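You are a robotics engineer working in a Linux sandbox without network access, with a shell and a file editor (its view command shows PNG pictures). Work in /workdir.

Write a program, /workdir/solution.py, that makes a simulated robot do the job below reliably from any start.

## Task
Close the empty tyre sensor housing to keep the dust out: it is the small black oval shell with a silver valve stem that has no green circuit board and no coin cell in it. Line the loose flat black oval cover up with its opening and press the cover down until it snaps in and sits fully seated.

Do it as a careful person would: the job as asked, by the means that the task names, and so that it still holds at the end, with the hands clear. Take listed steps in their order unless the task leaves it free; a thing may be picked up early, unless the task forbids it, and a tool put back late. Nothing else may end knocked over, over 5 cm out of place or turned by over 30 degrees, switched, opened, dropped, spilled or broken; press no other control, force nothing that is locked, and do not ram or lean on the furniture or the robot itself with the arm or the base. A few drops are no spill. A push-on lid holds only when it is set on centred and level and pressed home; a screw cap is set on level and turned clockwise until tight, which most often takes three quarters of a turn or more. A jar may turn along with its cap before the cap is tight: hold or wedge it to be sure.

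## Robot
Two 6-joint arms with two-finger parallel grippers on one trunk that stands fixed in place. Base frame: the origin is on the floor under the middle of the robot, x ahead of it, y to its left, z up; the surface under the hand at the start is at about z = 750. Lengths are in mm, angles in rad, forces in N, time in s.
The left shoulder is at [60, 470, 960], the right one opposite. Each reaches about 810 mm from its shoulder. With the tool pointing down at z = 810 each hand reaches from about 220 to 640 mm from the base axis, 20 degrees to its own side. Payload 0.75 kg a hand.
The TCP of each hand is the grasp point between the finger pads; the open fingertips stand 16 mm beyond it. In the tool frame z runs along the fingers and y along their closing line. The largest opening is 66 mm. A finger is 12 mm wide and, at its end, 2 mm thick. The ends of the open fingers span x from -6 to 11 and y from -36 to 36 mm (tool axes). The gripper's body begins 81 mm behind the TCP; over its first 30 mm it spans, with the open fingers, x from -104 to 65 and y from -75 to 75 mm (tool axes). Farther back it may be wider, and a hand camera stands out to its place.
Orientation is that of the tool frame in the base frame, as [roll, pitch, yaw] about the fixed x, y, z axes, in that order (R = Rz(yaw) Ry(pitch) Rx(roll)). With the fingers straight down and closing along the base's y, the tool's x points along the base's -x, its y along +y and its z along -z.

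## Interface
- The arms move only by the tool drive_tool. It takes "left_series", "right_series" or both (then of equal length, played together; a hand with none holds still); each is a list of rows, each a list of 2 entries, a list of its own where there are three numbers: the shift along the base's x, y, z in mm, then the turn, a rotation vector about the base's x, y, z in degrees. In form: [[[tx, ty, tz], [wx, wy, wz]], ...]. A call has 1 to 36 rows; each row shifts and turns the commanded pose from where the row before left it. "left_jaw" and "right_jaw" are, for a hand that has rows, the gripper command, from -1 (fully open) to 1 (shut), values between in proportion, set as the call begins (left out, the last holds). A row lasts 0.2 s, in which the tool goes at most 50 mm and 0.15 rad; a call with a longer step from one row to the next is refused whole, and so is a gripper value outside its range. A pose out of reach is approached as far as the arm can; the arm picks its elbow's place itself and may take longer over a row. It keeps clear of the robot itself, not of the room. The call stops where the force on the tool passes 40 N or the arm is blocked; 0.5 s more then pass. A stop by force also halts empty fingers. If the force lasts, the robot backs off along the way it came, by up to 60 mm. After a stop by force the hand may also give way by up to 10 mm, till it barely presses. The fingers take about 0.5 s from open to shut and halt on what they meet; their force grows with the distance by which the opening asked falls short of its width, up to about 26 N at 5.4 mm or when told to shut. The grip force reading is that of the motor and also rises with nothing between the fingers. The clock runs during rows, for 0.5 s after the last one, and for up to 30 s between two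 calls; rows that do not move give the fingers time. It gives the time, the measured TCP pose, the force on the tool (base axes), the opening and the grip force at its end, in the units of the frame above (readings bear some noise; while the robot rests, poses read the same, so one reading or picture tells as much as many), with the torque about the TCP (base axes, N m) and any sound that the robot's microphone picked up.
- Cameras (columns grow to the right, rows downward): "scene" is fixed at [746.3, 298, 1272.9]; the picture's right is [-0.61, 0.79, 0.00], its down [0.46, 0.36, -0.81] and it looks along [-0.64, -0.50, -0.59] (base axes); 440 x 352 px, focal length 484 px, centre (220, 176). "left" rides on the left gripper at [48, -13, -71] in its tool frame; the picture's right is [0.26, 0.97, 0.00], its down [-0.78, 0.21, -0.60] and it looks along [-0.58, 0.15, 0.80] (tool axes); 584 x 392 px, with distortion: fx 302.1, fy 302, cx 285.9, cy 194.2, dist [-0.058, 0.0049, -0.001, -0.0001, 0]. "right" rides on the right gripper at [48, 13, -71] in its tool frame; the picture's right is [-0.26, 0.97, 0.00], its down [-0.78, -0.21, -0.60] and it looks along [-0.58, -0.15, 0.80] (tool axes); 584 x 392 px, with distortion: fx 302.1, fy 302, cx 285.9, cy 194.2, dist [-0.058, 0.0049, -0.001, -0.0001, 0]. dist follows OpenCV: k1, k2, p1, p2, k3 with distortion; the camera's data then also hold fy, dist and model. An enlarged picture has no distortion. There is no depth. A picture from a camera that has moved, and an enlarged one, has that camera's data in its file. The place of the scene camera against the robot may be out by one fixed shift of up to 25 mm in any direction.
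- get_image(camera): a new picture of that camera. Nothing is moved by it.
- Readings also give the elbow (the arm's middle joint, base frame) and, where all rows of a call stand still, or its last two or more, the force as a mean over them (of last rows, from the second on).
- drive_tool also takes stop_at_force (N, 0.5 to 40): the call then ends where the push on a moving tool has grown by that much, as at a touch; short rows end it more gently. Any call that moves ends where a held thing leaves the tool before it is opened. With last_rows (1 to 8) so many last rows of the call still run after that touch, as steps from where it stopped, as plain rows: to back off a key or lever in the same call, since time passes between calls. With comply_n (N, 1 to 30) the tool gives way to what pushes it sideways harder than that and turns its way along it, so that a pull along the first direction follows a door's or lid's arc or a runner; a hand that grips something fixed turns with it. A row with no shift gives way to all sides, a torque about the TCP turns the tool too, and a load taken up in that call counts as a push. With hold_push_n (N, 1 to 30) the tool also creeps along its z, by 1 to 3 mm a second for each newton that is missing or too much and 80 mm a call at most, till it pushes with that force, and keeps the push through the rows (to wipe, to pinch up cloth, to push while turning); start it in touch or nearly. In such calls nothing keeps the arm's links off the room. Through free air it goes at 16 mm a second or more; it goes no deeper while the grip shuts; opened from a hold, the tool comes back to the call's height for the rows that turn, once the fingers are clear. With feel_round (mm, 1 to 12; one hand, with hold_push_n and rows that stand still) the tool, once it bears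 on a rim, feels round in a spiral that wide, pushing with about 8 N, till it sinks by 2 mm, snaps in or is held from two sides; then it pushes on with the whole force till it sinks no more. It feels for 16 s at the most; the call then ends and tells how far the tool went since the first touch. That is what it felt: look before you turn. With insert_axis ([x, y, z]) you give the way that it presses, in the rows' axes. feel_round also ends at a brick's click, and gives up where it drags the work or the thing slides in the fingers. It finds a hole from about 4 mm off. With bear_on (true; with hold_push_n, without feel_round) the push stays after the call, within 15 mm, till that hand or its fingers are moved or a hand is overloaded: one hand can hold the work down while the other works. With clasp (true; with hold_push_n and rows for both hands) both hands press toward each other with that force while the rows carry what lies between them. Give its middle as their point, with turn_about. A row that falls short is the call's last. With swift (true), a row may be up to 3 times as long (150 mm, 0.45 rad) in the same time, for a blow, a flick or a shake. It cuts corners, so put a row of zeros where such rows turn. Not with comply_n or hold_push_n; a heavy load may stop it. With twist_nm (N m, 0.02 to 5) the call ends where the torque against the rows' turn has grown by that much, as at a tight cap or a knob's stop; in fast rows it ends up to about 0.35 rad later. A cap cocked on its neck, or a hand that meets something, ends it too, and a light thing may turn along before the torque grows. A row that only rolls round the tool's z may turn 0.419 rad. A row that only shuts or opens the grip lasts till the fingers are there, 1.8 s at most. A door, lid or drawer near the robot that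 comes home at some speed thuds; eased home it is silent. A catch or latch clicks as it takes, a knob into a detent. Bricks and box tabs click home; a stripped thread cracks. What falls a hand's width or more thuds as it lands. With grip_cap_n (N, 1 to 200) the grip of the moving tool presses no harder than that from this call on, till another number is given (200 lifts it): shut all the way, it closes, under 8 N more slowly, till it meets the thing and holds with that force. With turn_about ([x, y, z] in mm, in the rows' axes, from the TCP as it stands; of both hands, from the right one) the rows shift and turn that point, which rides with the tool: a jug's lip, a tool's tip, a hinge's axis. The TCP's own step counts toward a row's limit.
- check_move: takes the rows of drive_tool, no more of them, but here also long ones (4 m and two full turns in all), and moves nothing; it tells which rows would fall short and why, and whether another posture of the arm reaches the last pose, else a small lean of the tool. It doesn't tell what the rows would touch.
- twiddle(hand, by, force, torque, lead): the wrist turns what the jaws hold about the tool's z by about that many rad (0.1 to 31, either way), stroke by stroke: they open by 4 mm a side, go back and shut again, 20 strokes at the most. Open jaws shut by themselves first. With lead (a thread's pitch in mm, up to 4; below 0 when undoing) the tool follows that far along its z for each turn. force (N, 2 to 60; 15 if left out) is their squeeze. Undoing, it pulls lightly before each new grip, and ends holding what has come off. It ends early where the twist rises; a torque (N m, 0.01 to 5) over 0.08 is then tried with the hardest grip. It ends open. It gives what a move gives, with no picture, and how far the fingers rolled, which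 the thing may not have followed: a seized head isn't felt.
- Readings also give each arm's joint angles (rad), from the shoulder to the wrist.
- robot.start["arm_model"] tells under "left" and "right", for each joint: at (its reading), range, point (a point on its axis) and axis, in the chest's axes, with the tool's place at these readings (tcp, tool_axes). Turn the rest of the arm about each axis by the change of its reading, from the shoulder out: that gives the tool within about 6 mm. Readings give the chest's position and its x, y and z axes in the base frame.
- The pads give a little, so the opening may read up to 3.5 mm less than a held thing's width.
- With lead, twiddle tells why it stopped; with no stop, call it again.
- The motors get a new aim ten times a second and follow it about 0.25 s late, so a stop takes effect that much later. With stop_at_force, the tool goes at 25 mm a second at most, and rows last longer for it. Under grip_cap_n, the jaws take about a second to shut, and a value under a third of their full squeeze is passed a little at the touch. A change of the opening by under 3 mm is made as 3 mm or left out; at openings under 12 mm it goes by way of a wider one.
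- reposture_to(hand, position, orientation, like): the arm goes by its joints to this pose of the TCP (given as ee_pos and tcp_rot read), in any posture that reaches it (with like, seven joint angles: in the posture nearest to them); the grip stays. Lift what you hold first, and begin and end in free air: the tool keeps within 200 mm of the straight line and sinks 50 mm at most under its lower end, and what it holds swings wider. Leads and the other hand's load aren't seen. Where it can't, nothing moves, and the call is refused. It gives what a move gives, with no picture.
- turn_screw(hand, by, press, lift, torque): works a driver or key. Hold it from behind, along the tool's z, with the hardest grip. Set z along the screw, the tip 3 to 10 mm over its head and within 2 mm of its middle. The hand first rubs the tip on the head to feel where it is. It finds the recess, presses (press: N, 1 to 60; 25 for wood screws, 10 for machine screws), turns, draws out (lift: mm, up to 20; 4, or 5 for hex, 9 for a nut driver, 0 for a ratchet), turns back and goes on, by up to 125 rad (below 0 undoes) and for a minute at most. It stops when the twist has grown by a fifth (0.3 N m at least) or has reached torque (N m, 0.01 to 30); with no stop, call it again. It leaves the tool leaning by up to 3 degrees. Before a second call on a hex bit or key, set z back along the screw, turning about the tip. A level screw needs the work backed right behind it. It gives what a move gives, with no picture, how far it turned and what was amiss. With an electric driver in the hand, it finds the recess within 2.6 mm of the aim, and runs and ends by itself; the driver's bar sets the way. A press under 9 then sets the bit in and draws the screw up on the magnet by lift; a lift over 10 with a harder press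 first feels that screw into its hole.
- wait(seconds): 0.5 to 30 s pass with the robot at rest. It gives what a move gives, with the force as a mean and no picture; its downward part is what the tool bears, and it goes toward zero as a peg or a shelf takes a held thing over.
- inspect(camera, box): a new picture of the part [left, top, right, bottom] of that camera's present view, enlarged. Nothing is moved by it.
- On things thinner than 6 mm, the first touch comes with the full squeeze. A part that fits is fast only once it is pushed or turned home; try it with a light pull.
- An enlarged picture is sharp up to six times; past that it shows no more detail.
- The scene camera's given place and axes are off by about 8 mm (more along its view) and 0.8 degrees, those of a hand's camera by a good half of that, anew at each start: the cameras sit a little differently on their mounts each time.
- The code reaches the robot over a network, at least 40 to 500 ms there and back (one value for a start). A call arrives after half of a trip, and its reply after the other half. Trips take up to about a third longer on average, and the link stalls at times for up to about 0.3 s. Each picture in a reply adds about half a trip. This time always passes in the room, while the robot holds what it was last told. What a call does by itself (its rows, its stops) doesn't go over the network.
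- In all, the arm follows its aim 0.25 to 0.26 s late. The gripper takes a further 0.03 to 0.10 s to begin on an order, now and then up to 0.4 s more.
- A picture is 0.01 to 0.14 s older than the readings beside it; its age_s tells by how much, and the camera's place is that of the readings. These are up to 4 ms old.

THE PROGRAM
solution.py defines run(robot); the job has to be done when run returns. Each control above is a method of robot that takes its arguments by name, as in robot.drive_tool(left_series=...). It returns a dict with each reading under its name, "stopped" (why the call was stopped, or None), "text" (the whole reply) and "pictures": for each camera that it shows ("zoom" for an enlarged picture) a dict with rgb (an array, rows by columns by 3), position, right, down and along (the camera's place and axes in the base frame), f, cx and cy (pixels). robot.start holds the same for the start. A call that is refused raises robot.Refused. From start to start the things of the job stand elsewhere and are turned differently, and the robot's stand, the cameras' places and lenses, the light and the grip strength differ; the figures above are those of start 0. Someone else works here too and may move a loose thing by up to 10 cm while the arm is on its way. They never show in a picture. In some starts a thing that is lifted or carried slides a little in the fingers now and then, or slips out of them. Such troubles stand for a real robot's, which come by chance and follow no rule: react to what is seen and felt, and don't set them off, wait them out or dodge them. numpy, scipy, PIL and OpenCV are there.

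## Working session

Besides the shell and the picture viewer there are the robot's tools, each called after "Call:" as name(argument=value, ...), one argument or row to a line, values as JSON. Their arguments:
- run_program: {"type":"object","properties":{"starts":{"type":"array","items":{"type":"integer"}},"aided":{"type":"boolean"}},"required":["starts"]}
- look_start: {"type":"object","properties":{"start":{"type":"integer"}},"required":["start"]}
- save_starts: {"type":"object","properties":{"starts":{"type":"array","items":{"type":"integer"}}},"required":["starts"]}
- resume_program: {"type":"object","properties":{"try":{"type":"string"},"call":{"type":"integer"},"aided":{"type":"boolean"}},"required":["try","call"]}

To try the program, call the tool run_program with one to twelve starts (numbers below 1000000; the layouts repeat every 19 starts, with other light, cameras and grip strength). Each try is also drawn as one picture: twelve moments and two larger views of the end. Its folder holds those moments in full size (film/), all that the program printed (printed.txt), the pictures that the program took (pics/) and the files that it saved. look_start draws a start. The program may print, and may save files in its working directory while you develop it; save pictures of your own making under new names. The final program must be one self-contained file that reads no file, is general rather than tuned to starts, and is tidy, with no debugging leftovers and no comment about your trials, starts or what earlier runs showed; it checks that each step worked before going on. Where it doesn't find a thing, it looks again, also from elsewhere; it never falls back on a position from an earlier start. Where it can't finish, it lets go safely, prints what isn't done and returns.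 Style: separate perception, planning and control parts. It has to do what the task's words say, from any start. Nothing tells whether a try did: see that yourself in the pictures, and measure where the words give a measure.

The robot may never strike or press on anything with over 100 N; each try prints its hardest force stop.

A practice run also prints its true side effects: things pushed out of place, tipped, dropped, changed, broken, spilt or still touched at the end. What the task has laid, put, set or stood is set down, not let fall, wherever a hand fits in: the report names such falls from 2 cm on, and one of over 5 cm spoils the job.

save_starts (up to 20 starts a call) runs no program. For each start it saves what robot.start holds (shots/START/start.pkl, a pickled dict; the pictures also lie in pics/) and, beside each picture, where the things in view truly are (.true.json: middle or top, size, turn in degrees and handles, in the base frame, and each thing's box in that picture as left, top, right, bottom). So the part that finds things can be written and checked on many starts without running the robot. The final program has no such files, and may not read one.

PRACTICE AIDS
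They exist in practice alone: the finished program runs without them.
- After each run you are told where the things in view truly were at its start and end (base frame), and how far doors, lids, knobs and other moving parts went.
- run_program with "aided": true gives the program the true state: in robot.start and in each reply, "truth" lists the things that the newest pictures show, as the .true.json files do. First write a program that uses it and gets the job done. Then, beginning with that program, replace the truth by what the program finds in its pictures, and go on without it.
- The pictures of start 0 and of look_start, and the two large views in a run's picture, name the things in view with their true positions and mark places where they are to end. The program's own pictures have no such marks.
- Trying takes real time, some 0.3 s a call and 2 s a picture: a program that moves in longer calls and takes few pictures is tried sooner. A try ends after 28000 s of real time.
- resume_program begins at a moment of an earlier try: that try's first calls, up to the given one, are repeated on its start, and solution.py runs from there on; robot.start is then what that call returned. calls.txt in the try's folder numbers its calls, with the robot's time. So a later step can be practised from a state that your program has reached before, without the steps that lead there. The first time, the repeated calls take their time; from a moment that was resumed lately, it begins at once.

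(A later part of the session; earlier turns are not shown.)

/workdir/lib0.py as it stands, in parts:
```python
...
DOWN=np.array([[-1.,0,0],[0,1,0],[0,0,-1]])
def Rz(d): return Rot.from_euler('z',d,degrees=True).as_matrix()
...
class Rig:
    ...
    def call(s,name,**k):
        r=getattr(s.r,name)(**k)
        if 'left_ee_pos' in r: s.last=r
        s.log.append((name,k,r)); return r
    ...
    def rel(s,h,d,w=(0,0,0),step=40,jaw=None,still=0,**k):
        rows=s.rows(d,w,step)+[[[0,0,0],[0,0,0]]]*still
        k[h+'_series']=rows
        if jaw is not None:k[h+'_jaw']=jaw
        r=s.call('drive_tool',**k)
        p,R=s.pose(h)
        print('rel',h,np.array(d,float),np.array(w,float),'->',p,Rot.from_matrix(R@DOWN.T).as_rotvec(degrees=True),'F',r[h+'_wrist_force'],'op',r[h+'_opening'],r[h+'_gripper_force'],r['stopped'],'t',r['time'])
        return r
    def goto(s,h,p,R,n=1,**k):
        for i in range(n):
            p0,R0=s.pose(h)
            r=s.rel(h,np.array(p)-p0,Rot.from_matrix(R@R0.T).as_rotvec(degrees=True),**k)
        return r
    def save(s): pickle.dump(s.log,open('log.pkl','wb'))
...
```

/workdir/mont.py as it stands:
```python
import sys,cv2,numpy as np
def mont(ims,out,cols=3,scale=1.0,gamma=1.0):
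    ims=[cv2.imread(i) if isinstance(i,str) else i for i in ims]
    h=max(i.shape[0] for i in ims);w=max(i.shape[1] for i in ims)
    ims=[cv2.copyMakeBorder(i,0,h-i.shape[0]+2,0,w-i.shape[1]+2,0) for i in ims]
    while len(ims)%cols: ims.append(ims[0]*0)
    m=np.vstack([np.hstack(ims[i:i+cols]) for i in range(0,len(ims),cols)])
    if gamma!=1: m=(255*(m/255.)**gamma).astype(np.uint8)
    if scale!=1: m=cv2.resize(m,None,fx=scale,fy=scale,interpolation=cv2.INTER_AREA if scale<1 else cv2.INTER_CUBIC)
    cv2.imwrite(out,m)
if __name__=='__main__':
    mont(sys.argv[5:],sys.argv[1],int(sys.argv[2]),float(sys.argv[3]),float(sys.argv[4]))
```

View /workdir/v/a.png

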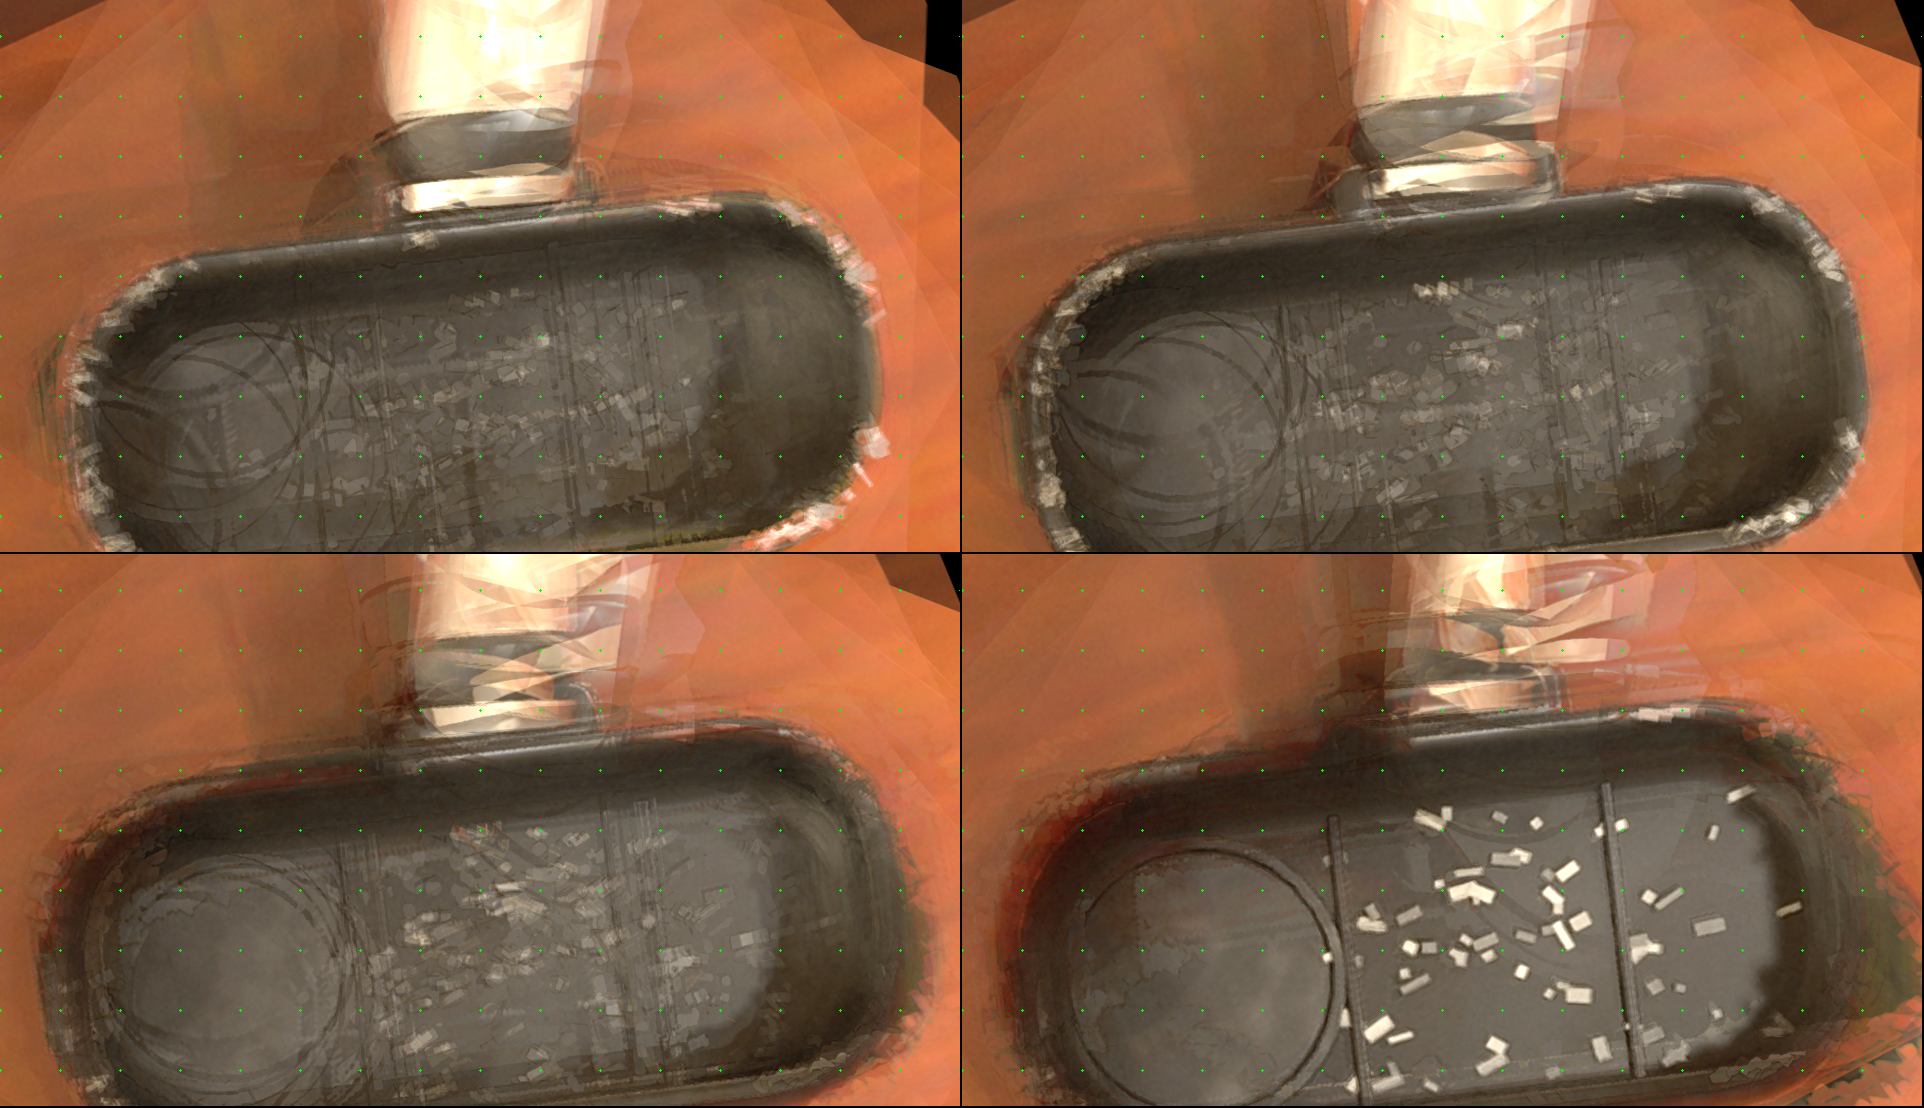

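```bash
cd /workdir; cat > sfm3.py <<'EOF'
import pickle,numpy as np,cv2
from mont import mont
from scipy.spatial.transform import Rotation as Rot
np.set_printoptions(precision=2,suppress=True,linewidth=150)
Z,R,t,X=pickle.load(open('sfm2.pkl','rb'))
A=Rot.from_euler('z',5.6,degrees=True).as_matrix().T;c=np.array([0,-9.8,0])
X=(X-c)@A.T;R=R@A.T;t=(t-c)@A.T
pickle.dump((Z,R,t,X),open('sfm3.pkl','wb'))
S=12
def samp(i,P,img=None):
    p=Z[i];d=(P-t[i])@R[i].T;uv=(d[...,:2]/d[...,2:]*p['f']+[p['cx'],p['cy']]).astype(np.float32)
    return cv2.remap(p['rgb'] if img is None else img,uv[...,0],uv[...,1],cv2.INTER_LINEAR)
def grid(W,H):
    return (np.stack(np.meshgrid(np.arange(W*S),np.arange(H*S)),-1)-[W*S/2,H*S/2])/S*[1,-1]
def dots(m):
    for x in range(-40,41,5):
        for y in range(-20,21,5): cv2.circle(m,(m.shape[1]//2+x*S,m.shape[0]//2-y*S),1,(0,255,0),-1)
    return m
g=grid(80,40);out=[]
m=np.median([samp(i,np.dstack([g,g[...,0]*0+8.4]))[:,:,::-1] for i in range(10)],0)
out.append(dots((255*np.clip(m/140.,0,1)**.7).astype(np.uint8)))
bg=[]
for p in Z:
    f=cv2.GaussianBlur(p['rgb'].astype(np.float32),(0,0),.7)
    bg.append((((f[...,0]-f[...,1])/(f[...,0]+5))>.3).astype(np.float32))
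def hull(P): return dots(cv2.cvtColor((255-np.clip(sum(samp(i,P,bg[i]) for i in range(10))*90,0,255)).astype(np.uint8),cv2.COLOR_GRAY2BGR))
for z in [8,4,0]: out.append(hull(np.dstack([g,g[...,0]*0+z])))
out.append(hull(np.dstack([g[...,0],g[...,0]*0,g[...,1]])))
out.append(hull(np.dstack([g[...,0]*0+14,g[...,0],g[...,1]])))
mont(out,'v/a.png',2)
EOF
python3 sfm3.py
```

```text
(no output)
```

View /workdir/v/a.png

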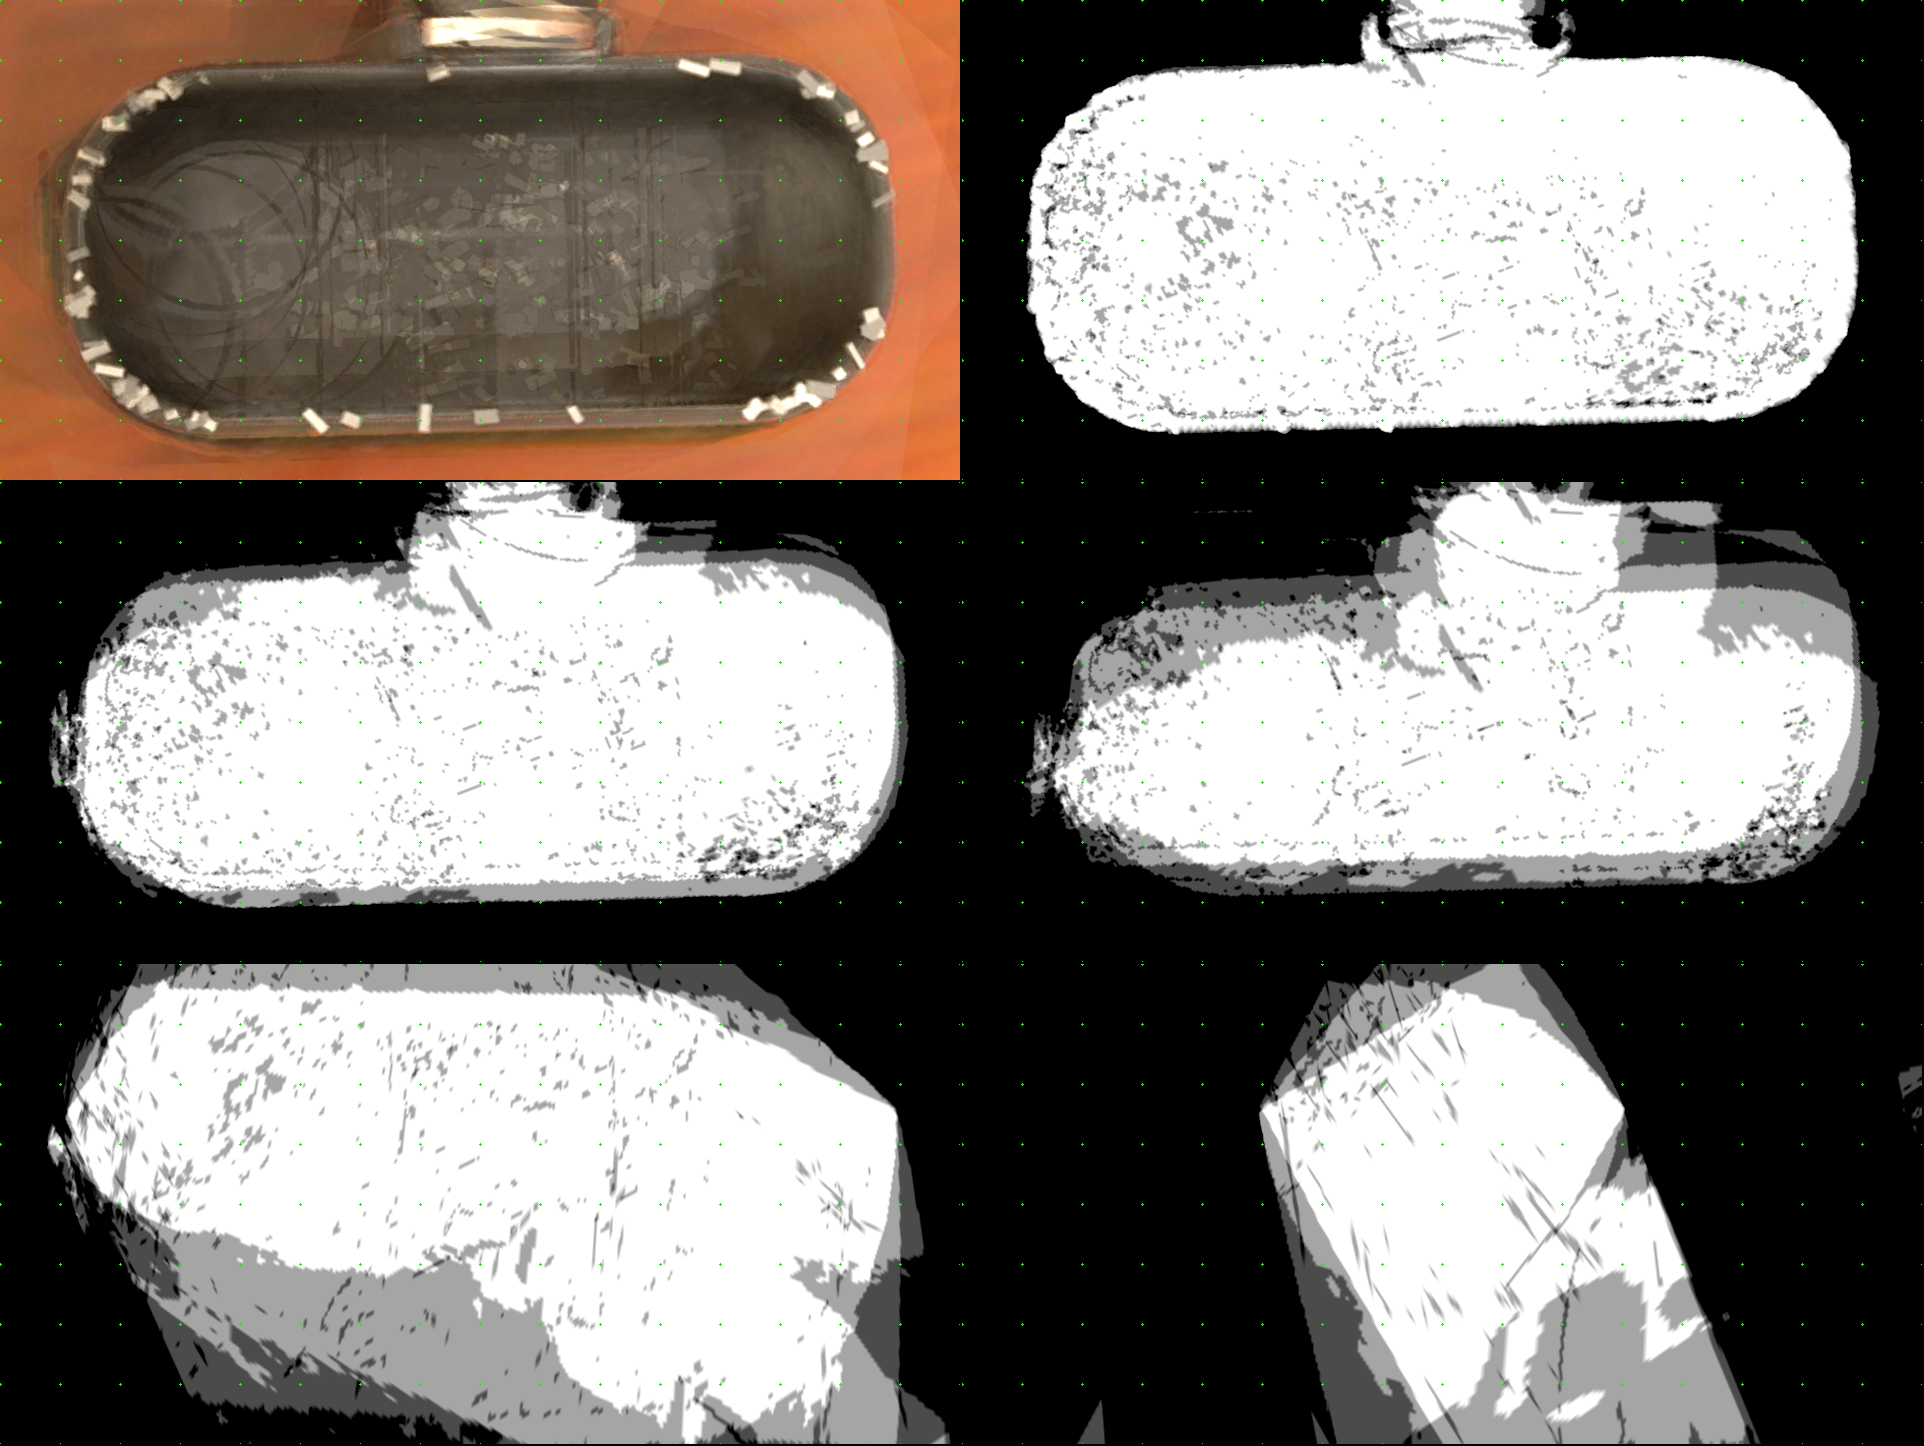

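```bash
cd /workdir; cat > kin.py <<'EOF'
import numpy as np
from scipy.spatial.transform import Rotation as Rot
J=[0,1,3,4,5,6]
class Kin:
    def __init__(s,start,h):
        m=start['arm_model'][h];A=np.array(start['chest axes']).T;c=np.array(start['chest position'])
        s.at=np.array(m['at'])[J];s.pt=np.array(m['point'])[J]@A.T+c;s.ax=np.array(m['axis'])[J]@A.T
        s.tcp=A@np.array(m['tcp'])+c;s.R=Rot.from_matrix(A@np.array(m['tool_axes']).T).as_matrix()
    def fk(s,q):
        R=np.eye(3);t=np.zeros(3);axs=[];pts=[]
        for i in range(6):
            axs.append(R@s.ax[i]);pts.append(R@s.pt[i]+t)
            Q=Rot.from_rotvec(s.ax[i]*(q[i]-s.at[i])).as_matrix()
            t=t+R@(s.pt[i]-Q@s.pt[i]);R=R@Q
        p=R@s.tcp+t;axs=np.array(axs)
        return p,R@s.R,np.vstack([np.cross(axs,p-np.array(pts)).T,axs.T])
    def ik(s,p,R,q):
        q=np.array(q,float)
        for i in range(30):
            a,B,Jm=s.fk(q);e=np.r_[p-a,200*Rot.from_matrix(R@B.T).as_rotvec()]
            if np.abs(e).max()<1e-4:break
            Jm=Jm*np.array([1,1,1,200,200,200])[:,None]
            q=q+np.clip(np.linalg.solve(Jm.T@Jm+1*np.eye(6),Jm.T@e),-.3,.3)
        return q
EOF
cat > an1.py <<'EOF'
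import pickle,sys,numpy as np
from kin import *
np.set_printoptions(precision=1,suppress=True,linewidth=170)
st=pickle.load(open(f'shots/{sys.argv[2]}/start.pkl','rb'));h='left';K=Kin(st,h)
L=pickle.load(open(sys.argv[1]+'/log.pkl','rb'))
p=np.array(st[h+'_ee_pos']);R=Rot.from_euler('xyz',st[h+'_tcp_rot']).as_matrix();ql=K.at
for n,k,r in L:
    if n=='drive_tool' and h+'_series' in k:
        for d,w in k[h+'_series']:p=p+d;R=Rot.from_rotvec(w,degrees=True).as_matrix()@R
        qr=np.array(r[h+'_joint angles'])[J]
        qm=K.ik(np.array(r[h+'_ee_pos']),Rot.from_euler('xyz',r[h+'_tcp_rot']).as_matrix(),qr)
        qc=K.ik(p,R,qm)
        print('dq',(qm-ql)*1e3,'cmd-meas',(qc-qm)*1e3,'fkerr',K.fk(qr)[0]-r[h+'_ee_pos'])
        ql=qm
EOF
python3 an1.py runs/004_start10 10; python3 an1.py runs/003_start10 10 | awk 'NR<8 || NR%2==0'
```

```text
dq [ 510.9  282.5  108.7   -6.5 -397.7  515.4] cmd-meas [ -5.9  25.1 -31.6   8.    1.2 -10.5] fkerr [ 0.3 -0.1  0.7]
dq [ 172.2  284.2 -142.6   -4.  -145.8  171.9] cmd-meas [ -6.6  17.5 -27.4  19.6   2.4 -16.4] fkerr [-0.7 -0.3 -0.4]
dq [-142.7  142.9 -269.1  308.2  327.9 -228.3] cmd-meas [ -7.3  23.4 -39.9  11.9  21.1  -7.4] fkerr [-0.2 -0.5 -0. ]
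dq [  28.    55.7 -108.5 -122.   160.8 -439.1] cmd-meas [  3.   27.  -50.7  -3.6  34.2  -1.1] fkerr [-0.3 -0.6  0.6]
dq [  55.6   12.8  -29.9 -170.    59.8 -445.7] cmd-meas [  4.4  14.  -23.7  -8.2  14.1  -1.9] fkerr [-0.1  0.  -0.1]
dq [ -39.7 -270.1  574.3   -1.9 -624.9 -568.8] cmd-meas [  3.6 -23.2 -12.6 -16.2   2.   13.5] fkerr [ 0.5 -0.4 -0.1]
dq [-183.2 -248.9  489.4  706.9 -508.7 -774.8] cmd-meas [  5.1 -22.    1.2 -24.2 -23.6  28.3] fkerr [ 0.4 -0.1 -0.2]
dq [ 132.2  222.4 -540.7 -690.4  533.8  200.1] cmd-meas [  8.8   7.3  -5.7 -27.  -18.6  17.4] fkerr [-0.  -0.5 -0.1]
dq [  -4.8   81.1 -111.2   -9.8   48.8 -533.4] cmd-meas [  3.5   6.2  -4.5 -23.1 -26.9  17.6] fkerr [ 0.5 -0.2  0.1]
dq [  -0.7   69.2 -132.1   -0.4   62.6 -511. ] cmd-meas [  2.4   2.5   1.6 -15.4 -35.2   7.6] fkerr [ 0.2 -0.6  0.5]
dq [-153.9  322.9 -596.3  235.4  523.5 -166.8] cmd-meas [ -2.5 -21.2  35.7  -3.3 -51.8 -10.6] fkerr [ 0.5  0.2 -0.1]
dq [  -0.9 -467.   650.7 -257.5 -391.9 1580.9] cmd-meas [ 10.6 -29.3  -0.3 -28.2  -6.8  21.6] fkerr [ 0.   0.2 -0.5]
dq [  29.4   -1.8  237.1  -20.6 -278.8  573.6] cmd-meas [  9.   -1.9 -13.  -18.1   2.2  21.9] fkerr [ 0.2 -0.3  0.6]
dq [ -280.   -122.6   393.6   761.   -365.8 -1403.4] cmd-meas [  8.2 -26.4  -1.4 -20.4 -22.8  24. ] fkerr [ 0.8 -0.2  0.4]
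dq [ 196.4  161.7 -475.2 -708.7  389.4  241.8] cmd-meas [ 12.   10.3 -12.8 -27.3 -15.6  18.1] fkerr [ 0.5 -0.2  0.3]
dq [ 148.6  207.5 -342.  -237.8  442.6  734.2] cmd-meas [ 12.   19.  -28.1 -22.5   8.8  15.2] fkerr [ 0.6 -0.2  0.6]
dq [-103.1 -169.   380.8  211.7 -461.1 -150.2] cmd-meas [  8.1 -28.6  -2.  -24.3 -12.1  26.5] fkerr [ 0.5 -0.5  0.2]
dq [  0.9  -3.7 -64.6   9.3  21.4   4.3] cmd-meas [ 14.8  -5.5 -24.6 -27.1  -2.3  27. ] fkerr [ 0.6 -0.1  0.3]
dq [  0.6   1.   -3.3   0.3 -15.4   1.6] cmd-meas [ 14.2  59.4 -10.8 -28.9 -63.2  27.8] fkerr [ 0.1 -0.3  0.4]
dq [ 1.6 -0.6  1.1 -2.5 -1.2 -0. ] cmd-meas [ 12.6  59.9 -11.8 -26.3 -62.   27.8] fkerr [ 0.2 -0.3  0.4]
dq [  0.6 -32.9 -33.5  -1.3 104.1   3. ] cmd-meas [ 12.   18.2   8.5 -23.5 -78.3  22.1] fkerr [ 0.3 -0.3  0.4]
dq [  359.7   404.1   -91.     17.2  -309.  -1204.4] cmd-meas [ 12.4  13.6 -16.5 -17.  -12.8   6.1] fkerr [ 0.3 -0.1 -0.2]
dq [  13.7  158.1   71.5  -14.5 -257.     1.5] cmd-meas [ 10.8  13.7  -1.  -22.  -16.3  15.9] fkerr [ 0.  -0.1 -0.1]
dq [-0.1  0.2  1.5  0.9 -1.  -2.6] cmd-meas [ 11.   13.5  -2.5 -22.9 -15.3  18.5] fkerr [ 0.3 -0.3  0.4]
dq [ 0.9  0.1  1.8 -0.8 -1.2  1.3] cmd-meas [ 10.1  13.5  -4.3 -22.  -14.1  17.2] fkerr [ 0.3  0.3 -0.1]
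dq [ 0.   2.1  0.6  0.1  0.1 -0. ] cmd-meas [  8.6  13.4  -8.8 -22.1 -12.4  15.7] fkerr [-0.4 -0.3 -0.1]
dq [ 0.3  3.4 -1.9  0.1  1.3  0.2] cmd-meas [  6.9  12.  -10.9 -22.1 -11.8  13.9] fkerr [ 0.1 -0.6  0.3]
dq [-0.3 -0.4  0.8  0.8 -2.5 -0.7] cmd-meas [  5.7  14.5 -15.7 -22.8  -7.4  13.1] fkerr [-0.4 -0.1  0.3]
dq [-0.5  4.3 -4.8 -0.8  2.6 -0.1] cmd-meas [  4.7  12.3 -14.8 -22.   -8.1  11.6] fkerr [ 0.1  0.2 -0.2]
dq [ 0.6  1.  -1.6 -0.   0.6  0.6] cmd-meas [  1.6  13.5 -18.1 -21.9  -6.2   8.3] fkerr [ 0.5  0.1 -0.2]
dq [-0.3  0.6 -0.8  0.   0.2 -0.3] cmd-meas [  5.2   8.1  -8.1 -22.  -10.8  12.1] fkerr [-0.   0.1 -0.1]
dq [-0.   0.9  2.8  0.2 -0.8 -0.1] cmd-meas [  8.1   3.1  -3.9 -22.3 -12.9  15.3] fkerr [ 0.1 -0.  -0.2]
dq [ 1.  -0.4  1.2 -1.7 -0.8  1.9] cmd-meas [ 10.1   0.    0.1 -20.7 -13.8  16.5] fkerr [ 0.5 -0.1  0. ]
dq [ 2.8 -0.4  5.5  1.7 -3.7  2.9] cmd-meas [  9.2  -5.   -1.9 -22.6 -10.9  15.7] fkerr [ 0.1 -0.2  0.2]
dq [ 0.1 -0.   0.4  0.  -0.4  0.1] cmd-meas [  7.5  -5.6  -1.9 -21.  -11.7  13.1] fkerr [-0.5 -0.1  0. ]
dq [-0.1  0.  -0.4 -0.   0.4 -0.1] cmd-meas [  5.1  -1.9  -9.  -22.6  -9.7  11.5] fkerr [0.3 0.5 0. ]
dq [-0.7  0.2 -0.3 -0.   0.2 -0.7] cmd-meas [  2.9  -5.6  -1.4 -20.9 -12.2   9.5] fkerr [-0.2  0.2 -0.1]
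dq [-1.  -0.1  4.1  0.1 -1.2 -1. ] cmd-meas [  3.6  -8.6  -2.5 -20.9 -12.5  10.3] fkerr [ 0.1 -0.5 -0.2]
dq [-3.1 -0.8  3.6 -0.  -2.7 -3.1] cmd-meas [  5.1 -11.9   0.3 -20.9 -12.1  11.8] fkerr [-0.  -0.5 -0.1]
dq [-0.1 -0.2  0.4 -0.  -0.2 -0.1] cmd-meas [  8.9  -7.6  -8.4 -22.6  -9.   16.4] fkerr [-0.4 -0.4 -0.5]
dq [ 0.4  0.3 -1.3  0.   1.   0.4] cmd-meas [ 10.7  -2.8 -16.1 -20.9  -4.7  17.2] fkerr [-0.  -0.5 -0.4]
dq [ 3.8  0.8 -8.6  0.   6.4  3.8] cmd-meas [  8.5   0.5 -13.2 -20.9  -9.3  15. ] fkerr [ 0.1  0.  -0.4]
dq [ 1.4  0.6 -8.1  1.6  3.3  1.5] cmd-meas [  9.5   5.  -13.8 -22.4  -6.2  15.7] fkerr [-0.  -0.3 -0.2]
dq [ 0.4  0.9 -2.1 -0.   1.2  0.4] cmd-meas [  8.2   4.5 -11.7 -20.6  -6.3  14.4] fkerr [-0.1  0.3 -0.2]
dq [ 0.  -0.1  0.9  0.  -0.8  0. ] cmd-meas [  5.4   0.2  -4.1 -20.6  -9.6  11.7] fkerr [-0.   0.2 -0. ]
dq [ 0.7 -0.4  1.2 -1.6  0.7  1.6] cmd-meas [  5.7  -3.7  -5.9 -20.7  -6.8  12.1] fkerr [ 0.1 -0.2  0.1]
dq [-0.3  0.6 -0.7  0.1  3.  -0.3] cmd-meas [  6.3  -6.9  -8.6 -20.7  -3.7  12.5] fkerr [-0.2 -0.2 -0.1]
dq [ 0.  -1.9  3.2  0.1  0.1  2. ] cmd-meas [  6.2  -9.5 -11.2 -20.8  -2.8  10.5] fkerr [-0.1 -0.3 -0.2]
dq [-0.1  0.  -0.4 -0.   0.4 -0.1] cmd-meas [  6.7  -5.6  -9.7 -20.9  -8.2  11. ] fkerr [-0.3 -0.4 -0.5]
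dq [-0.6  0.4 -0.8 -0.  -1.  -1.6] cmd-meas [  7.3  -2.5  -7.1 -20.9 -12.5  12.7] fkerr [-0.3 -0.1 -0.7]
dq [ 0.  -0.5  2.6 -0.1 -7.7  1.1] cmd-meas [  7.1   1.2  -8.4 -20.8  -9.2  11.6] fkerr [-0.3 -0.7 -0.2]
dq [-0.1  0.1  0.5  0.  -0.6 -0.1] cmd-meas [  7.3   4.1  -8.2 -20.8 -12.4  11.8] fkerr [-0.2 -0.2 -0.2]
dq [-0.1 -0.   0.5  0.  -0.4 -0.1] cmd-meas [  6.9   4.6  -9.1 -20.6  -9.   11.4] fkerr [ 0.2 -0.4 -0.2]
dq [-0.   0.2  0.   0.  -0.2 -0. ] cmd-meas [  6.9   0.7 -10.1 -20.6  -4.1  11.3] fkerr [-0.1 -0.1  0. ]
dq [ -0.1   1.5  -1.7   4.3  -0.4 -13.3] cmd-meas [  7.   -0.8  -8.3 -24.9  -3.7  24.6] fkerr [-0.4  0.4 -0.2]
dq [ 0.6  0.3 -0.9  0.1  3.5  0.5] cmd-meas [  7.    0.7 -11.7 -22.4  -4.   14.3] fkerr [ 0.1 -0.2 -0.1]
```

```bash
cd /workdir; cat lib0.py > solution.py; cat >> solution.py <<'EOF'
def run(robot):
    g=Rig(robot)
    h='left'
    R=Rz(-90)@DOWN
    g.goto(h,[400,115,900],R,still=3)
    g.rel(h,[0,0,0],still=5)
    print(robot.check_move(left_series=[[[0,0,-50],[0,0,0]],[[0,-500,0],[0,0,0]]]))
    for d in ([0,0,-80],[0,0,-20],[0,0,-5],[-60,0,0],[0,60,0]):
      for k in range(2):
        g.rel(h,d,still=3)
        g.rel(h,-np.array(d),still=3)
    for k in range(2):
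        g.rel(h,[0,0,0],[0,0,30],still=3)
        g.rel(h,[0,0,0],[0,0,-30],still=3)
    g.goto(h,[400,115,790],R,still=3,jaw=-0.3)
    for i in range(3):
        r=g.rel(h,[0,0,0],still=14,hold_push_n=3)
        print(r['text'].split('\n')[-3:])
    g.call('get_image',camera=h)
    g.rel(h,[0,0,0],jaw=1,still=4)
    g.call('get_image',camera=h)
    g.rel(h,[0,0,40],step=10)
    g.call('get_image',camera=h)
    g.save()
EOF
```

```text
(no output)
```

Call:
run_program(
  starts=[10],
  aided=true,
)

```text
start 10: the program ran to its end; ended at 64 s after 36 calls; force stops 0; side effects: cover is still touched; picture: runs/005_start10/film.png
truly, at the start (base frame, mm): empty sensor housing middle [334.0, 29.0, 763.0], turned -104.0 degrees; valve nut middle [345.0, 23.0, 764.0], turned to 0.0 degrees (shut 0.0, open 720.0); sensor cover middle [400.0, 100.0, 751.0], turned -90.0 degrees; spares box lid middle [620.0, 176.0, 898.0], turned to -0.0 degrees (shut 0.0, open 150.0); nail brush middle [490.0, 430.0, 767.0], turned -115.0 degrees; spares box middle [622.0, 184.0, 825.0], turned -21.0 degrees; thread spool middle [629.0, 203.0, 774.0], turned -90.0 degrees; old coin cell middle [600.0, -156.0, 753.0], turned -77.0 degrees; zip bag flap middle [626.0, -56.0, 752.0], turned to -0.0 degrees (shut 0.0, open 120.0); sensor board middle [606.0, -181.0, 753.0], turned -77.0 degrees; zip bag middle [637.0, -70.0, 753.0], turned -90.0 degrees; new coin cell middle [649.0, -85.0, 753.0], turned 28.0 degrees; sponge middle [565.0, 570.0, 766.0]; zip bag flap middle [666.0, -157.0, 752.0], turned to -0.0 degrees (shut 0.0, open 120.0); old coin cell middle [696.0, -13.0, 755.0], turned -83.0 degrees; new coin cell middle [684.0, -137.0, 755.0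], turned -66.0 degrees
truly, at the end (base frame, mm): empty sensor housing middle [334.0, 29.0, 763.0], turned -104.0 degrees; sensor cover middle [395.0, 106.0, 768.0], turned -91.0 degrees; valve nut middle [345.0, 23.0, 764.0], turned to 0.0 degrees (shut 0.0, open 720.0); spares box middle [622.0, 184.0, 825.0], turned -21.0 degrees; spares box lid middle [620.0, 176.0, 898.0], turned to -0.0 degrees (shut 0.0, open 150.0); zip bag flap middle [626.0, -56.0, 752.0], turned to -0.0 degrees (shut 0.0, open 120.0); zip bag middle [637.0, -70.0, 753.0], turned -90.0 degrees; new coin cell middle [649.0, -85.0, 753.0], turned 28.0 degrees; old coin cell middle [696.0, -13.0, 755.0], turned -83.0 degrees; sensor board middle [699.0, -38.0, 755.0], turned -83.0 degrees; old coin cell middle [600.0, -156.0, 753.0], turned -77.0 degrees; open tyre sensor middle [716.0, -24.0, 763.0], turned -83.0 degrees; valve nut middle [730.0, -28.0, 765.0], turned to 0.0 degrees (shut 0.0, open 720.0); sensor board middle [606.0, -181.0, 753.0], turned -77.0 degrees; sensor board middle [738.0, -48.0, 753.0], turned -175.0 degrees; new coin cell middle [684.0, -137.0, 755.0], turned -66.0 degrees
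truly, parts that move: valve nut turns from 0 (shut) to 720 (open) degrees: 0 at the start, 0 to 0 on the way, 0 at the end; spares box lid turns from 0 (shut) to 150 (open) degrees: -0 at the start, -0 to -0 on the way, -0 at the end; zip bag flap turns from 0 (shut) to 120 (open) degrees: -0 at the start, -0 to -0 on the way, -0 at the end; zip bag flap turns from 0 (shut) to 120 (open) degrees: -0 at the start, -0 to -0 on the way, -0 at the end; valve nut turns from 0 (shut) to 720 (open) degrees: 0 at the start, 0 to 0 on the way, 0 at the end; zip bag flap turns from 0 (shut) to 120 (open) degrees: -0 at the start, -0 to -0 on the way, -0 at the end; valve nut turns from 0 (shut) to 720 (open) degrees: 0 at the start, 0 to 0 on the way, 0 at the end
9] [ -0.93   2.18 -89.85] F [14.5, -16.7, -0.9] op 66.0 0.0 None t 29.8
rel left [60.  0.  0.] [0. 0. 0.] -> [396.  117.2 900.7] [ -1.2    0.39 -89.99] F [-15.5, 14.9, -3.3] op 66.0 0.1 None t 31.5
rel left [ 0. 60.  0.] [0. 0. 0.] -> [397.  176.2 889. ] [ -1.33   2.23 -89.96] F [16.2, -13.9, -2.5] op 66.0 0.1 None t 33.2
rel left [  0. -60.   0.] [0. 0. 0.] -> [398.1 120.8 902.5] [ -1.15   0.34 -89.88] F [-14.4, 15.8, -1.7] op 66.0 0.0 None t 34.9
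rel left [ 0. 60.  0.] [0. 0. 0.] -> [397.2 177.7 889.6] [ -1.38   2.28 -89.96] F [16.1, -13.9, -2.6] op 66.0 0.0 None t 36.6
rel left [  0. -60.   0.] [0. 0. 0.] -> [399.3 120.5 902.3] [ -1.2    0.39 -89.93] F [-14.4, 15.9, -2.6] op 66.0 0.1 None t 38.3
rel left [0. 0. 0.] [ 0.  0. 30.] -> [399.2 117.9 901.7] [ -0.66   0.25 -60.19] F [-2.8, 3.7, 2.4] op 66.0 0.0 None t 40.5
rel left [0. 0. 0.] [  0.   0. -30.] -> [397.6 117.4 901.4] [ -1.2    0.65 -89.7 ] F [-15.2, 14.4, -2.3] op 66.0 0.0 None t 42.6
rel left [0. 0. 0.] [ 0.  0. 30.] -> [399.5 116.8 900.1] [ -0.74   0.22 -60.08] F [6.8, -6.3, 4.4] op 66.0 0.0 None t 44.7
rel left [0. 0. 0.] [  0.   0. -30.] -> [397.8 116.6 899.9] [ -1.42   0.34 -89.88] F [-6.5, 5.6, -0.9] op 66.0 0.1 None t 46.8
rel left [   2.2   -1.6 -109.9] [ 0.69 -1.12 -0.12] -> [400.1 116.1 796.4] [ -0.06  -0.39 -89.87] F [2.8, -1.2, 5.4] op 42.9 0.0 None t 48.7
rel left [0. 0. 0.] [0. 0. 0.] -> [400.6 115.2 767.8] [ -0.11  -0.52 -89.87] F [1.8, -1.0, 13.6] op 43.2 0.9 None t 52.4
["left joints allow a turn about the tool's z of: [2.269, -3.84]", 'chest position: [-0.1, -0.2, 960.0]', 'chest axes: [[1.0, 0.0, 0.0002], [0.0, 1.0, 0.0], [-0.0002, 0.0, 1.0]]']
rel left [0. 0. 0.] [0. 0. 0.] -> [400.5 115.3 767.9] [ -0.11  -0.52 -89.99] F [1.0, -0.2, 8.8] op 43.2 0.3 None t 56.1
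["left joints allow a turn about the tool's z of: [2.269, -3.84]", 'chest position: [-0.0, -0.2, 960.0]', 'chest axes: [[1.0, 0.0, 0.0001], [0.0, 1.0, 0.0], [-0.0001, 0.0, 1.0]]']
rel left [0. 0. 0.] [0. 0. 0.] -> [400.5 115.2 767.9] [ -0.11  -0.52 -89.99] F [1.5, -0.7, 10.9] op 42.9 0.4 None t 59.8
["left joints allow a turn about the tool's z of: [2.269, -3.84]", 'chest position: [-0.0, -0.2, 960.0]', 'chest axes: [[1.0, 0.0, 0.0001], [0.0, 1.0, 0.0], [-0.0001, 0.0, 1.0]]']
rel left [0. 0. 0.] [0. 0. 0.] -> [398.3 114.6 767.7] [  0.07  -0.25 -90.22] F [-2.1, 0.2, 11.1] op 27.1 27.3 None t 62.0
rel left [ 0.  0. 40.] [0. 0. 0.] -> [392.9 121.1 782.3] [  0.16   2.37 -90.07] F [3.1, -3.3, -9.6] op 27.1 28.1 None t 63.8
```

```bash
cd /workdir; cut -c1-900 runs/005_start10/printed.txt | head -22;  python3 an1.py runs/005_start10 10 | cut -d'f' -f1
```

```text
rel left [ -15.9 -189.8 -155.2] [ -0.75  -0.24 -89.97] -> [397.4 122.1 902. ] [ -1.2    1.01 -89.76] F [-13.0, 14.0, -1.3] op 66.0 0.1 None t 3.6
rel left [0. 0. 0.] [0. 0. 0.] -> [397.6 121.6 902.3] [ -1.24   0.97 -89.76] F [-11.5, 12.2, -1.1] op 66.0 0.1 None t 5.5
{'stopped': None, 'text': 'left hand would fall short: row 2 (row 2: the arm would meet the other arm; short by 400.0 mm and 0.0 rad; no clear posture reaches the last pose from here)', 'left hand would fall short': 'row 2 (row 2: the arm would meet the other arm; short by 400.0 mm and 0.0 rad; no clear posture reaches the last pose from here)', 'truth': [{'name': 'empty sensor housing', 'centre': [334.0, 29.0, 763.0], 'size': [68.0, 69.0, 26.0], 'yaw': -104.0, 'tilt': 0, 'foot_top_z': [750.0, 776.0]}, {'name': 'sensor cover', 'centre': [400.0, 100.0, 751.0], 'size': [65.0, 28.0, 3.0], 'yaw': -90.0, 'tilt': 0, 'foot_top_z': [750.0, 753.0]}, {'name': 'valve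 nut', 'centre': [345.0, 23.0, 764.0], 'moves': 'turns', 'axis': [-0.9, 0.27, -0.34], 'pivot': [330.0, 28.0, 759.0], 'now': 0.0, 'shut_open': [0.0, 720.0]}, {'name': 'spares box lid', 'centre': [620.0, 176.0, 898.0], 'handles': [[588.0,
rel left [  0.   0. -80.] [0. 0. 0.] -> [401.3 116.6 825.5] [ -1.24  -0.02 -89.82] F [4.0, -1.9, 6.0] op 66.0 0.1 None t 7.5
rel left [ 0.  0. 80.] [0. 0. 0.] -> [395.9 120.1 880.1] [ -1.29   2.99 -89.83] F [0.2, 2.0, -9.6] op 66.0 0.0 None t 9.2
rel left [  0.   0. -80.] [0. 0. 0.] -> [399.1 115.3 824. ] [ -1.29  -0.16 -89.82] F [2.4, -0.7, 4.9] op 66.0 0.0 None t 10.9
rel left [ 0.  0. 80.] [0. 0. 0.] -> [396.5 118.4 880.7] [ -1.24   2.95 -89.94] F [-2.1, 3.3, -9.1] op 66.0 0.0 None t 12.6
rel left [  0.   0. -20.] [0. 0. 0.] -> [398.  116.4 873.8] [ -1.24   1.42 -89.86] F [8.0, -8.5, 0.7] op 66.0 0.0 None t 14.1
rel left [ 0.  0. 20.] [0. 0. 0.] -> [395.6 119.5 880.9] [ -1.15   3.04 -89.94] F [0.7, -0.4, -8.3] op 66.0 0.1 None t 15.6
rel left [  0.   0. -20.] [0. 0. 0.] -> [398.7 115.9 876.6] [ -1.29   1.1  -89.87] F [10.2, -9.3, 1.6] op 66.0 0.0 None t 17.1
rel left [ 0.  0. 20.] [0. 0. 0.] -> [395.2 119.7 880.6] [ -1.2    3.09 -89.94] F [-0.5, 1.0, -9.2] op 66.0 0.2 None t 18.6
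rel left [ 0.  0. -5.] [0. 0. 0.] -> [395.8 118.9 881.2] [ -1.15   2.59 -89.95] F [6.4, -6.8, -3.4] op 66.0 0.1 None t 20.1
rel left [0. 0. 5.] [0. 0. 0.] -> [395.5 119.6 882.2] [ -1.2    2.91 -89.94] F [-1.8, 1.7, -8.5] op 66.0 0.2 None t 21.6
rel left [ 0.  0. -5.] [0. 0. 0.] -> [396.7 118.  882.7] [ -1.29   2.37 -89.96] F [6.4, -6.2, -1.0] op 66.0 0.1 None t 23.1
rel left [0. 0. 5.] [0. 0. 0.] -> [396.  118.6 883.2] [ -1.15   2.59 -89.95] F [5.8, -7.2, -7.2] op 66.0 0.1 None t 24.7
rel left [-60.   0.   0.] [0. 0. 0.] -> [338.2 118.7 888.3] [ -0.93   2.18 -89.85] F [13.7, -16.2, -2.5] op 66.0 0.0 None t 26.4
rel left [60.  0.  0.] [0. 0. 0.] -> [395.  117.3 901.8] [ -1.2    0.39 -90.05] F [-14.9, 14.3, -3.3] op 66.0 0.0 None t 28.1
rel left [-60.   0.   0.] [0. 0. 0.] -> [339.2 118.6 889.9] [ -0.93   2.18 -89.85] F [14.5, -16.7, -0.9] op 66.0 0.0 None t 29.8
rel left [60.  0.  0.] [0. 0. 0.] -> [396.  117.2 900.7] [ -1.2    0.39 -89.99] F [-15.5, 14.9, -3.3] op 66.0 0.1 None t 31.5
rel left [ 0. 60.  0.] [0. 0. 0.] -> [397.  176.2 889. ] [ -1.33   2.23 -89.96] F [16.2, -13.9, -2.5] op 66.0 0.1 None t 33.2
rel left [  0. -60.   0.] [0. 0. 0.] -> [398.1 120.8 902.5] [ -1.15   0.34 -89.88] F [-14.4, 15.8, -1.7] op 66.0 0.0 None t 34.9
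rel left [ 0. 60.  0.] [0. 0. 0.] -> [397.2 177.7 889.6] [ -1.38   2.28 -89.96] F [16.1, -13.9, -2.6] op 66.0 0.0 None t 36.6
dq [  358.    402.7   -88.6    20.   -309.9 -1214. ] cmd-meas [ 14.1  15.  -18.9 -19.8 -11.9  15.6] 
dq [ 0.1  0.9 -2.6  0.7  1.  -0.1] cmd-meas [ 13.9  14.2 -16.4 -20.5 -12.9  15.7] 
dq [   1.8  113.7   75.8    1.6 -205.1   -3.6] cmd-meas [ 12.1  10.1   1.8 -22.1 -11.5  19.4] 
dq [  2.3 -67.2 -77.4  -0.2 192.    5.3] cmd-meas [  9.8 -32.4 -14.8 -21.8   0.3  14. ] 
dq [   2.5   66.5   84.4    1.1 -200.5   -1. ] cmd-meas [  7.3  10.8  -5.2 -22.9  -3.   15.1] 
dq [ -0.6 -62.2 -94.2  -1.9 205.2   1.2] cmd-meas [  7.9 -36.7  -5.  -21.1  -4.4  13.8] 
dq [  0.8   0.4  23.1   0.  -47.6   1.7] cmd-meas [  7.1 -14.4   2.9 -21.1 -10.5  12.2] 
dq [ -0.5  -4.5 -16.7  -1.5  46.7  -0.9] cmd-meas [  7.6 -32.7 -11.4 -19.6  -3.5  13. ] 
dq [ -0.1   0.5  13.7   2.1 -44.6   0.1] cmd-meas [  7.7 -10.4   5.9 -21.7 -12.6  12.9] 
dq [  0.1  -1.1 -11.6  -1.3  43.8  -0.4] cmd-meas [  7.6 -32.1 -13.5 -20.4  -2.6  13.3] 
dq [ 0.6 -2.7  2.3 -0.8 -7.4  0.6] cmd-meas [  7.  -24.   -7.6 -19.6  -8.9  12.7] 
dq [-0.9 -0.2 -3.   0.7  8.2 -0.9] cmd-meas [  7.9 -29.2 -12.8 -20.3  -3.4  13.5] 
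dq [-0.   0.3 -2.5  1.4 -6.3 -0.7] cmd-meas [  7.9 -24.1  -2.1 -21.7 -10.8  14.2] 
dq [ 1.  -1.3  0.5 -2.1  4.3  1.8] cmd-meas [  6.9 -28.2 -10.8 -19.6  -1.4  12.4] 
dq [  92.8 -133.8  208.9    0.1  -83.    93.3] cmd-meas [ 10.1 -22.9  -5.2 -19.6  -4.5  15.2] 
dq [ -89.6   90.  -199.4    0.1   82.5  -91.2] cmd-meas [  3.6  15.5 -20.4 -19.8  -1.   10.3] 
dq [ 88.  -90.  193.5  -0.2 -76.7  89.7] cmd-meas [ 11.7 -23.    0.7 -19.5 -10.3  16.6] 
dq [ -89.3   93.7 -196.1    0.2   75.5  -90.1] cmd-meas [  4.9  11.7 -17.8 -19.8   0.2  10.7] 
dq [-93.2 -95.4 202.2  -0.3 -76.1 -94.4] cmd-meas [  5.8 -27.5   4.6 -19.5 -13.7  12.8] 
dq [  85.2   89.2 -198.    -0.5   77.4   88.8] cmd-meas [ 12.9  18.  -22.  -19.   -1.1  16.3] 
dq [-88.3 -92.1 200.5   1.1 -76.3 -92. ] cmd-meas [  8.8 -24.7   2.1 -20.1 -14.8  16.1] 
dq [  86.7   96.4 -207.1   -0.4   79.4   89.3] cmd-meas [ 14.5  13.6 -15.4 -19.7  -4.2  19.1] 
dq [  6.6   3.4  -3.9  -7.   -4.4 527.7] cmd-meas [  7.7  10.2 -11.6 -12.3   0.4  14.7] 
dq [   0.2    3.9   -5.5    7.2   10.4 -516.8] cmd-meas [  7.6   6.3  -6.1 -19.8 -10.2   8.2] 
dq [  0.4   0.7   3.2  -5.9 -13.5 519. ] cmd-meas [  7.1   5.6  -9.4 -13.5   3.5  12.5] 
dq [  -0.9   -0.1    0.9    9.5    3.8 -523.8] cmd-meas [  8.2   5.7 -10.2 -23.4  -0.5  13. ] 
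dq [   6.1  150.9  107.8  -22.5 -269.9   12.8] cmd-meas [ 10.2  22.4 -18.3 -27.7  -2.5  20.7] 
dq [  0.3  56.4   4.    0.8 -62.5  -0.2] cmd-meas [  9.9 -34.  -22.3 -28.5  60.   21. ] 
dq [-0.  -0.6  0.8  0.  -0.2 -2. ] cmd-meas [  9.9 -33.4 -23.  -28.6  60.1  23. ] 
dq [ 0.1  0.2 -0.4 -0.   0.2  0.1] cmd-meas [  9.8 -33.6 -22.6 -28.6  59.9  22.8] 
dq [ 5.2 -0.2  1.3 -3.4  3.3  3.2] cmd-meas [  4.6 -33.4 -23.9 -25.2  56.7  19.7] 
dq [ -1.  -28.9  -1.2  -0.3  71.3   1.4] cmd-meas [  5.6 -73.3 -45.8 -23.4  77.3  15.5] 
```

```bash
cd /workdir; cat > an2.py <<'EOF'
import cv2,numpy as np,glob
from mont import mont
o=[]
for f,(x,y) in [('runs/002_start0/pics/024_zoom.png',(150,90)),('runs/004_start10/pics/046_zoom.png',(370,110)),('runs/004_start10/pics/023_zoom.png',(400,90))]:
    im=cv2.imread(f)[y:y+100,x:x+146].astype(np.float32)
    o.append(cv2.resize((255*np.clip(im/110,0,1)**.8).astype(np.uint8),None,fx=4,fy=4,interpolation=cv2.INTER_NEAREST))
im=cv2.imread('runs/002_start0/pics/024_zoom.png');print(im[195,158:176,::-1].T)
for f in sorted(glob.glob('runs/005_start10/pics/*left.png'))[-3:]:
    o.append((255*(cv2.imread(f)/255.)**.55).astype(np.uint8))
mont(o,'v/a.png',3)
EOF
python3 an2.py
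```

```text
[[57 58 63 61 58 64 57 58 56 57 44 34 33 33 38 39 36 39]
 [25 26 32 29 24 29 26 27 29 35 27 23 29 29 34 40 34 34]
 [13 13 16 16 13 19 15 13 17 25 20 18 25 27 33 36 31 31]]
```

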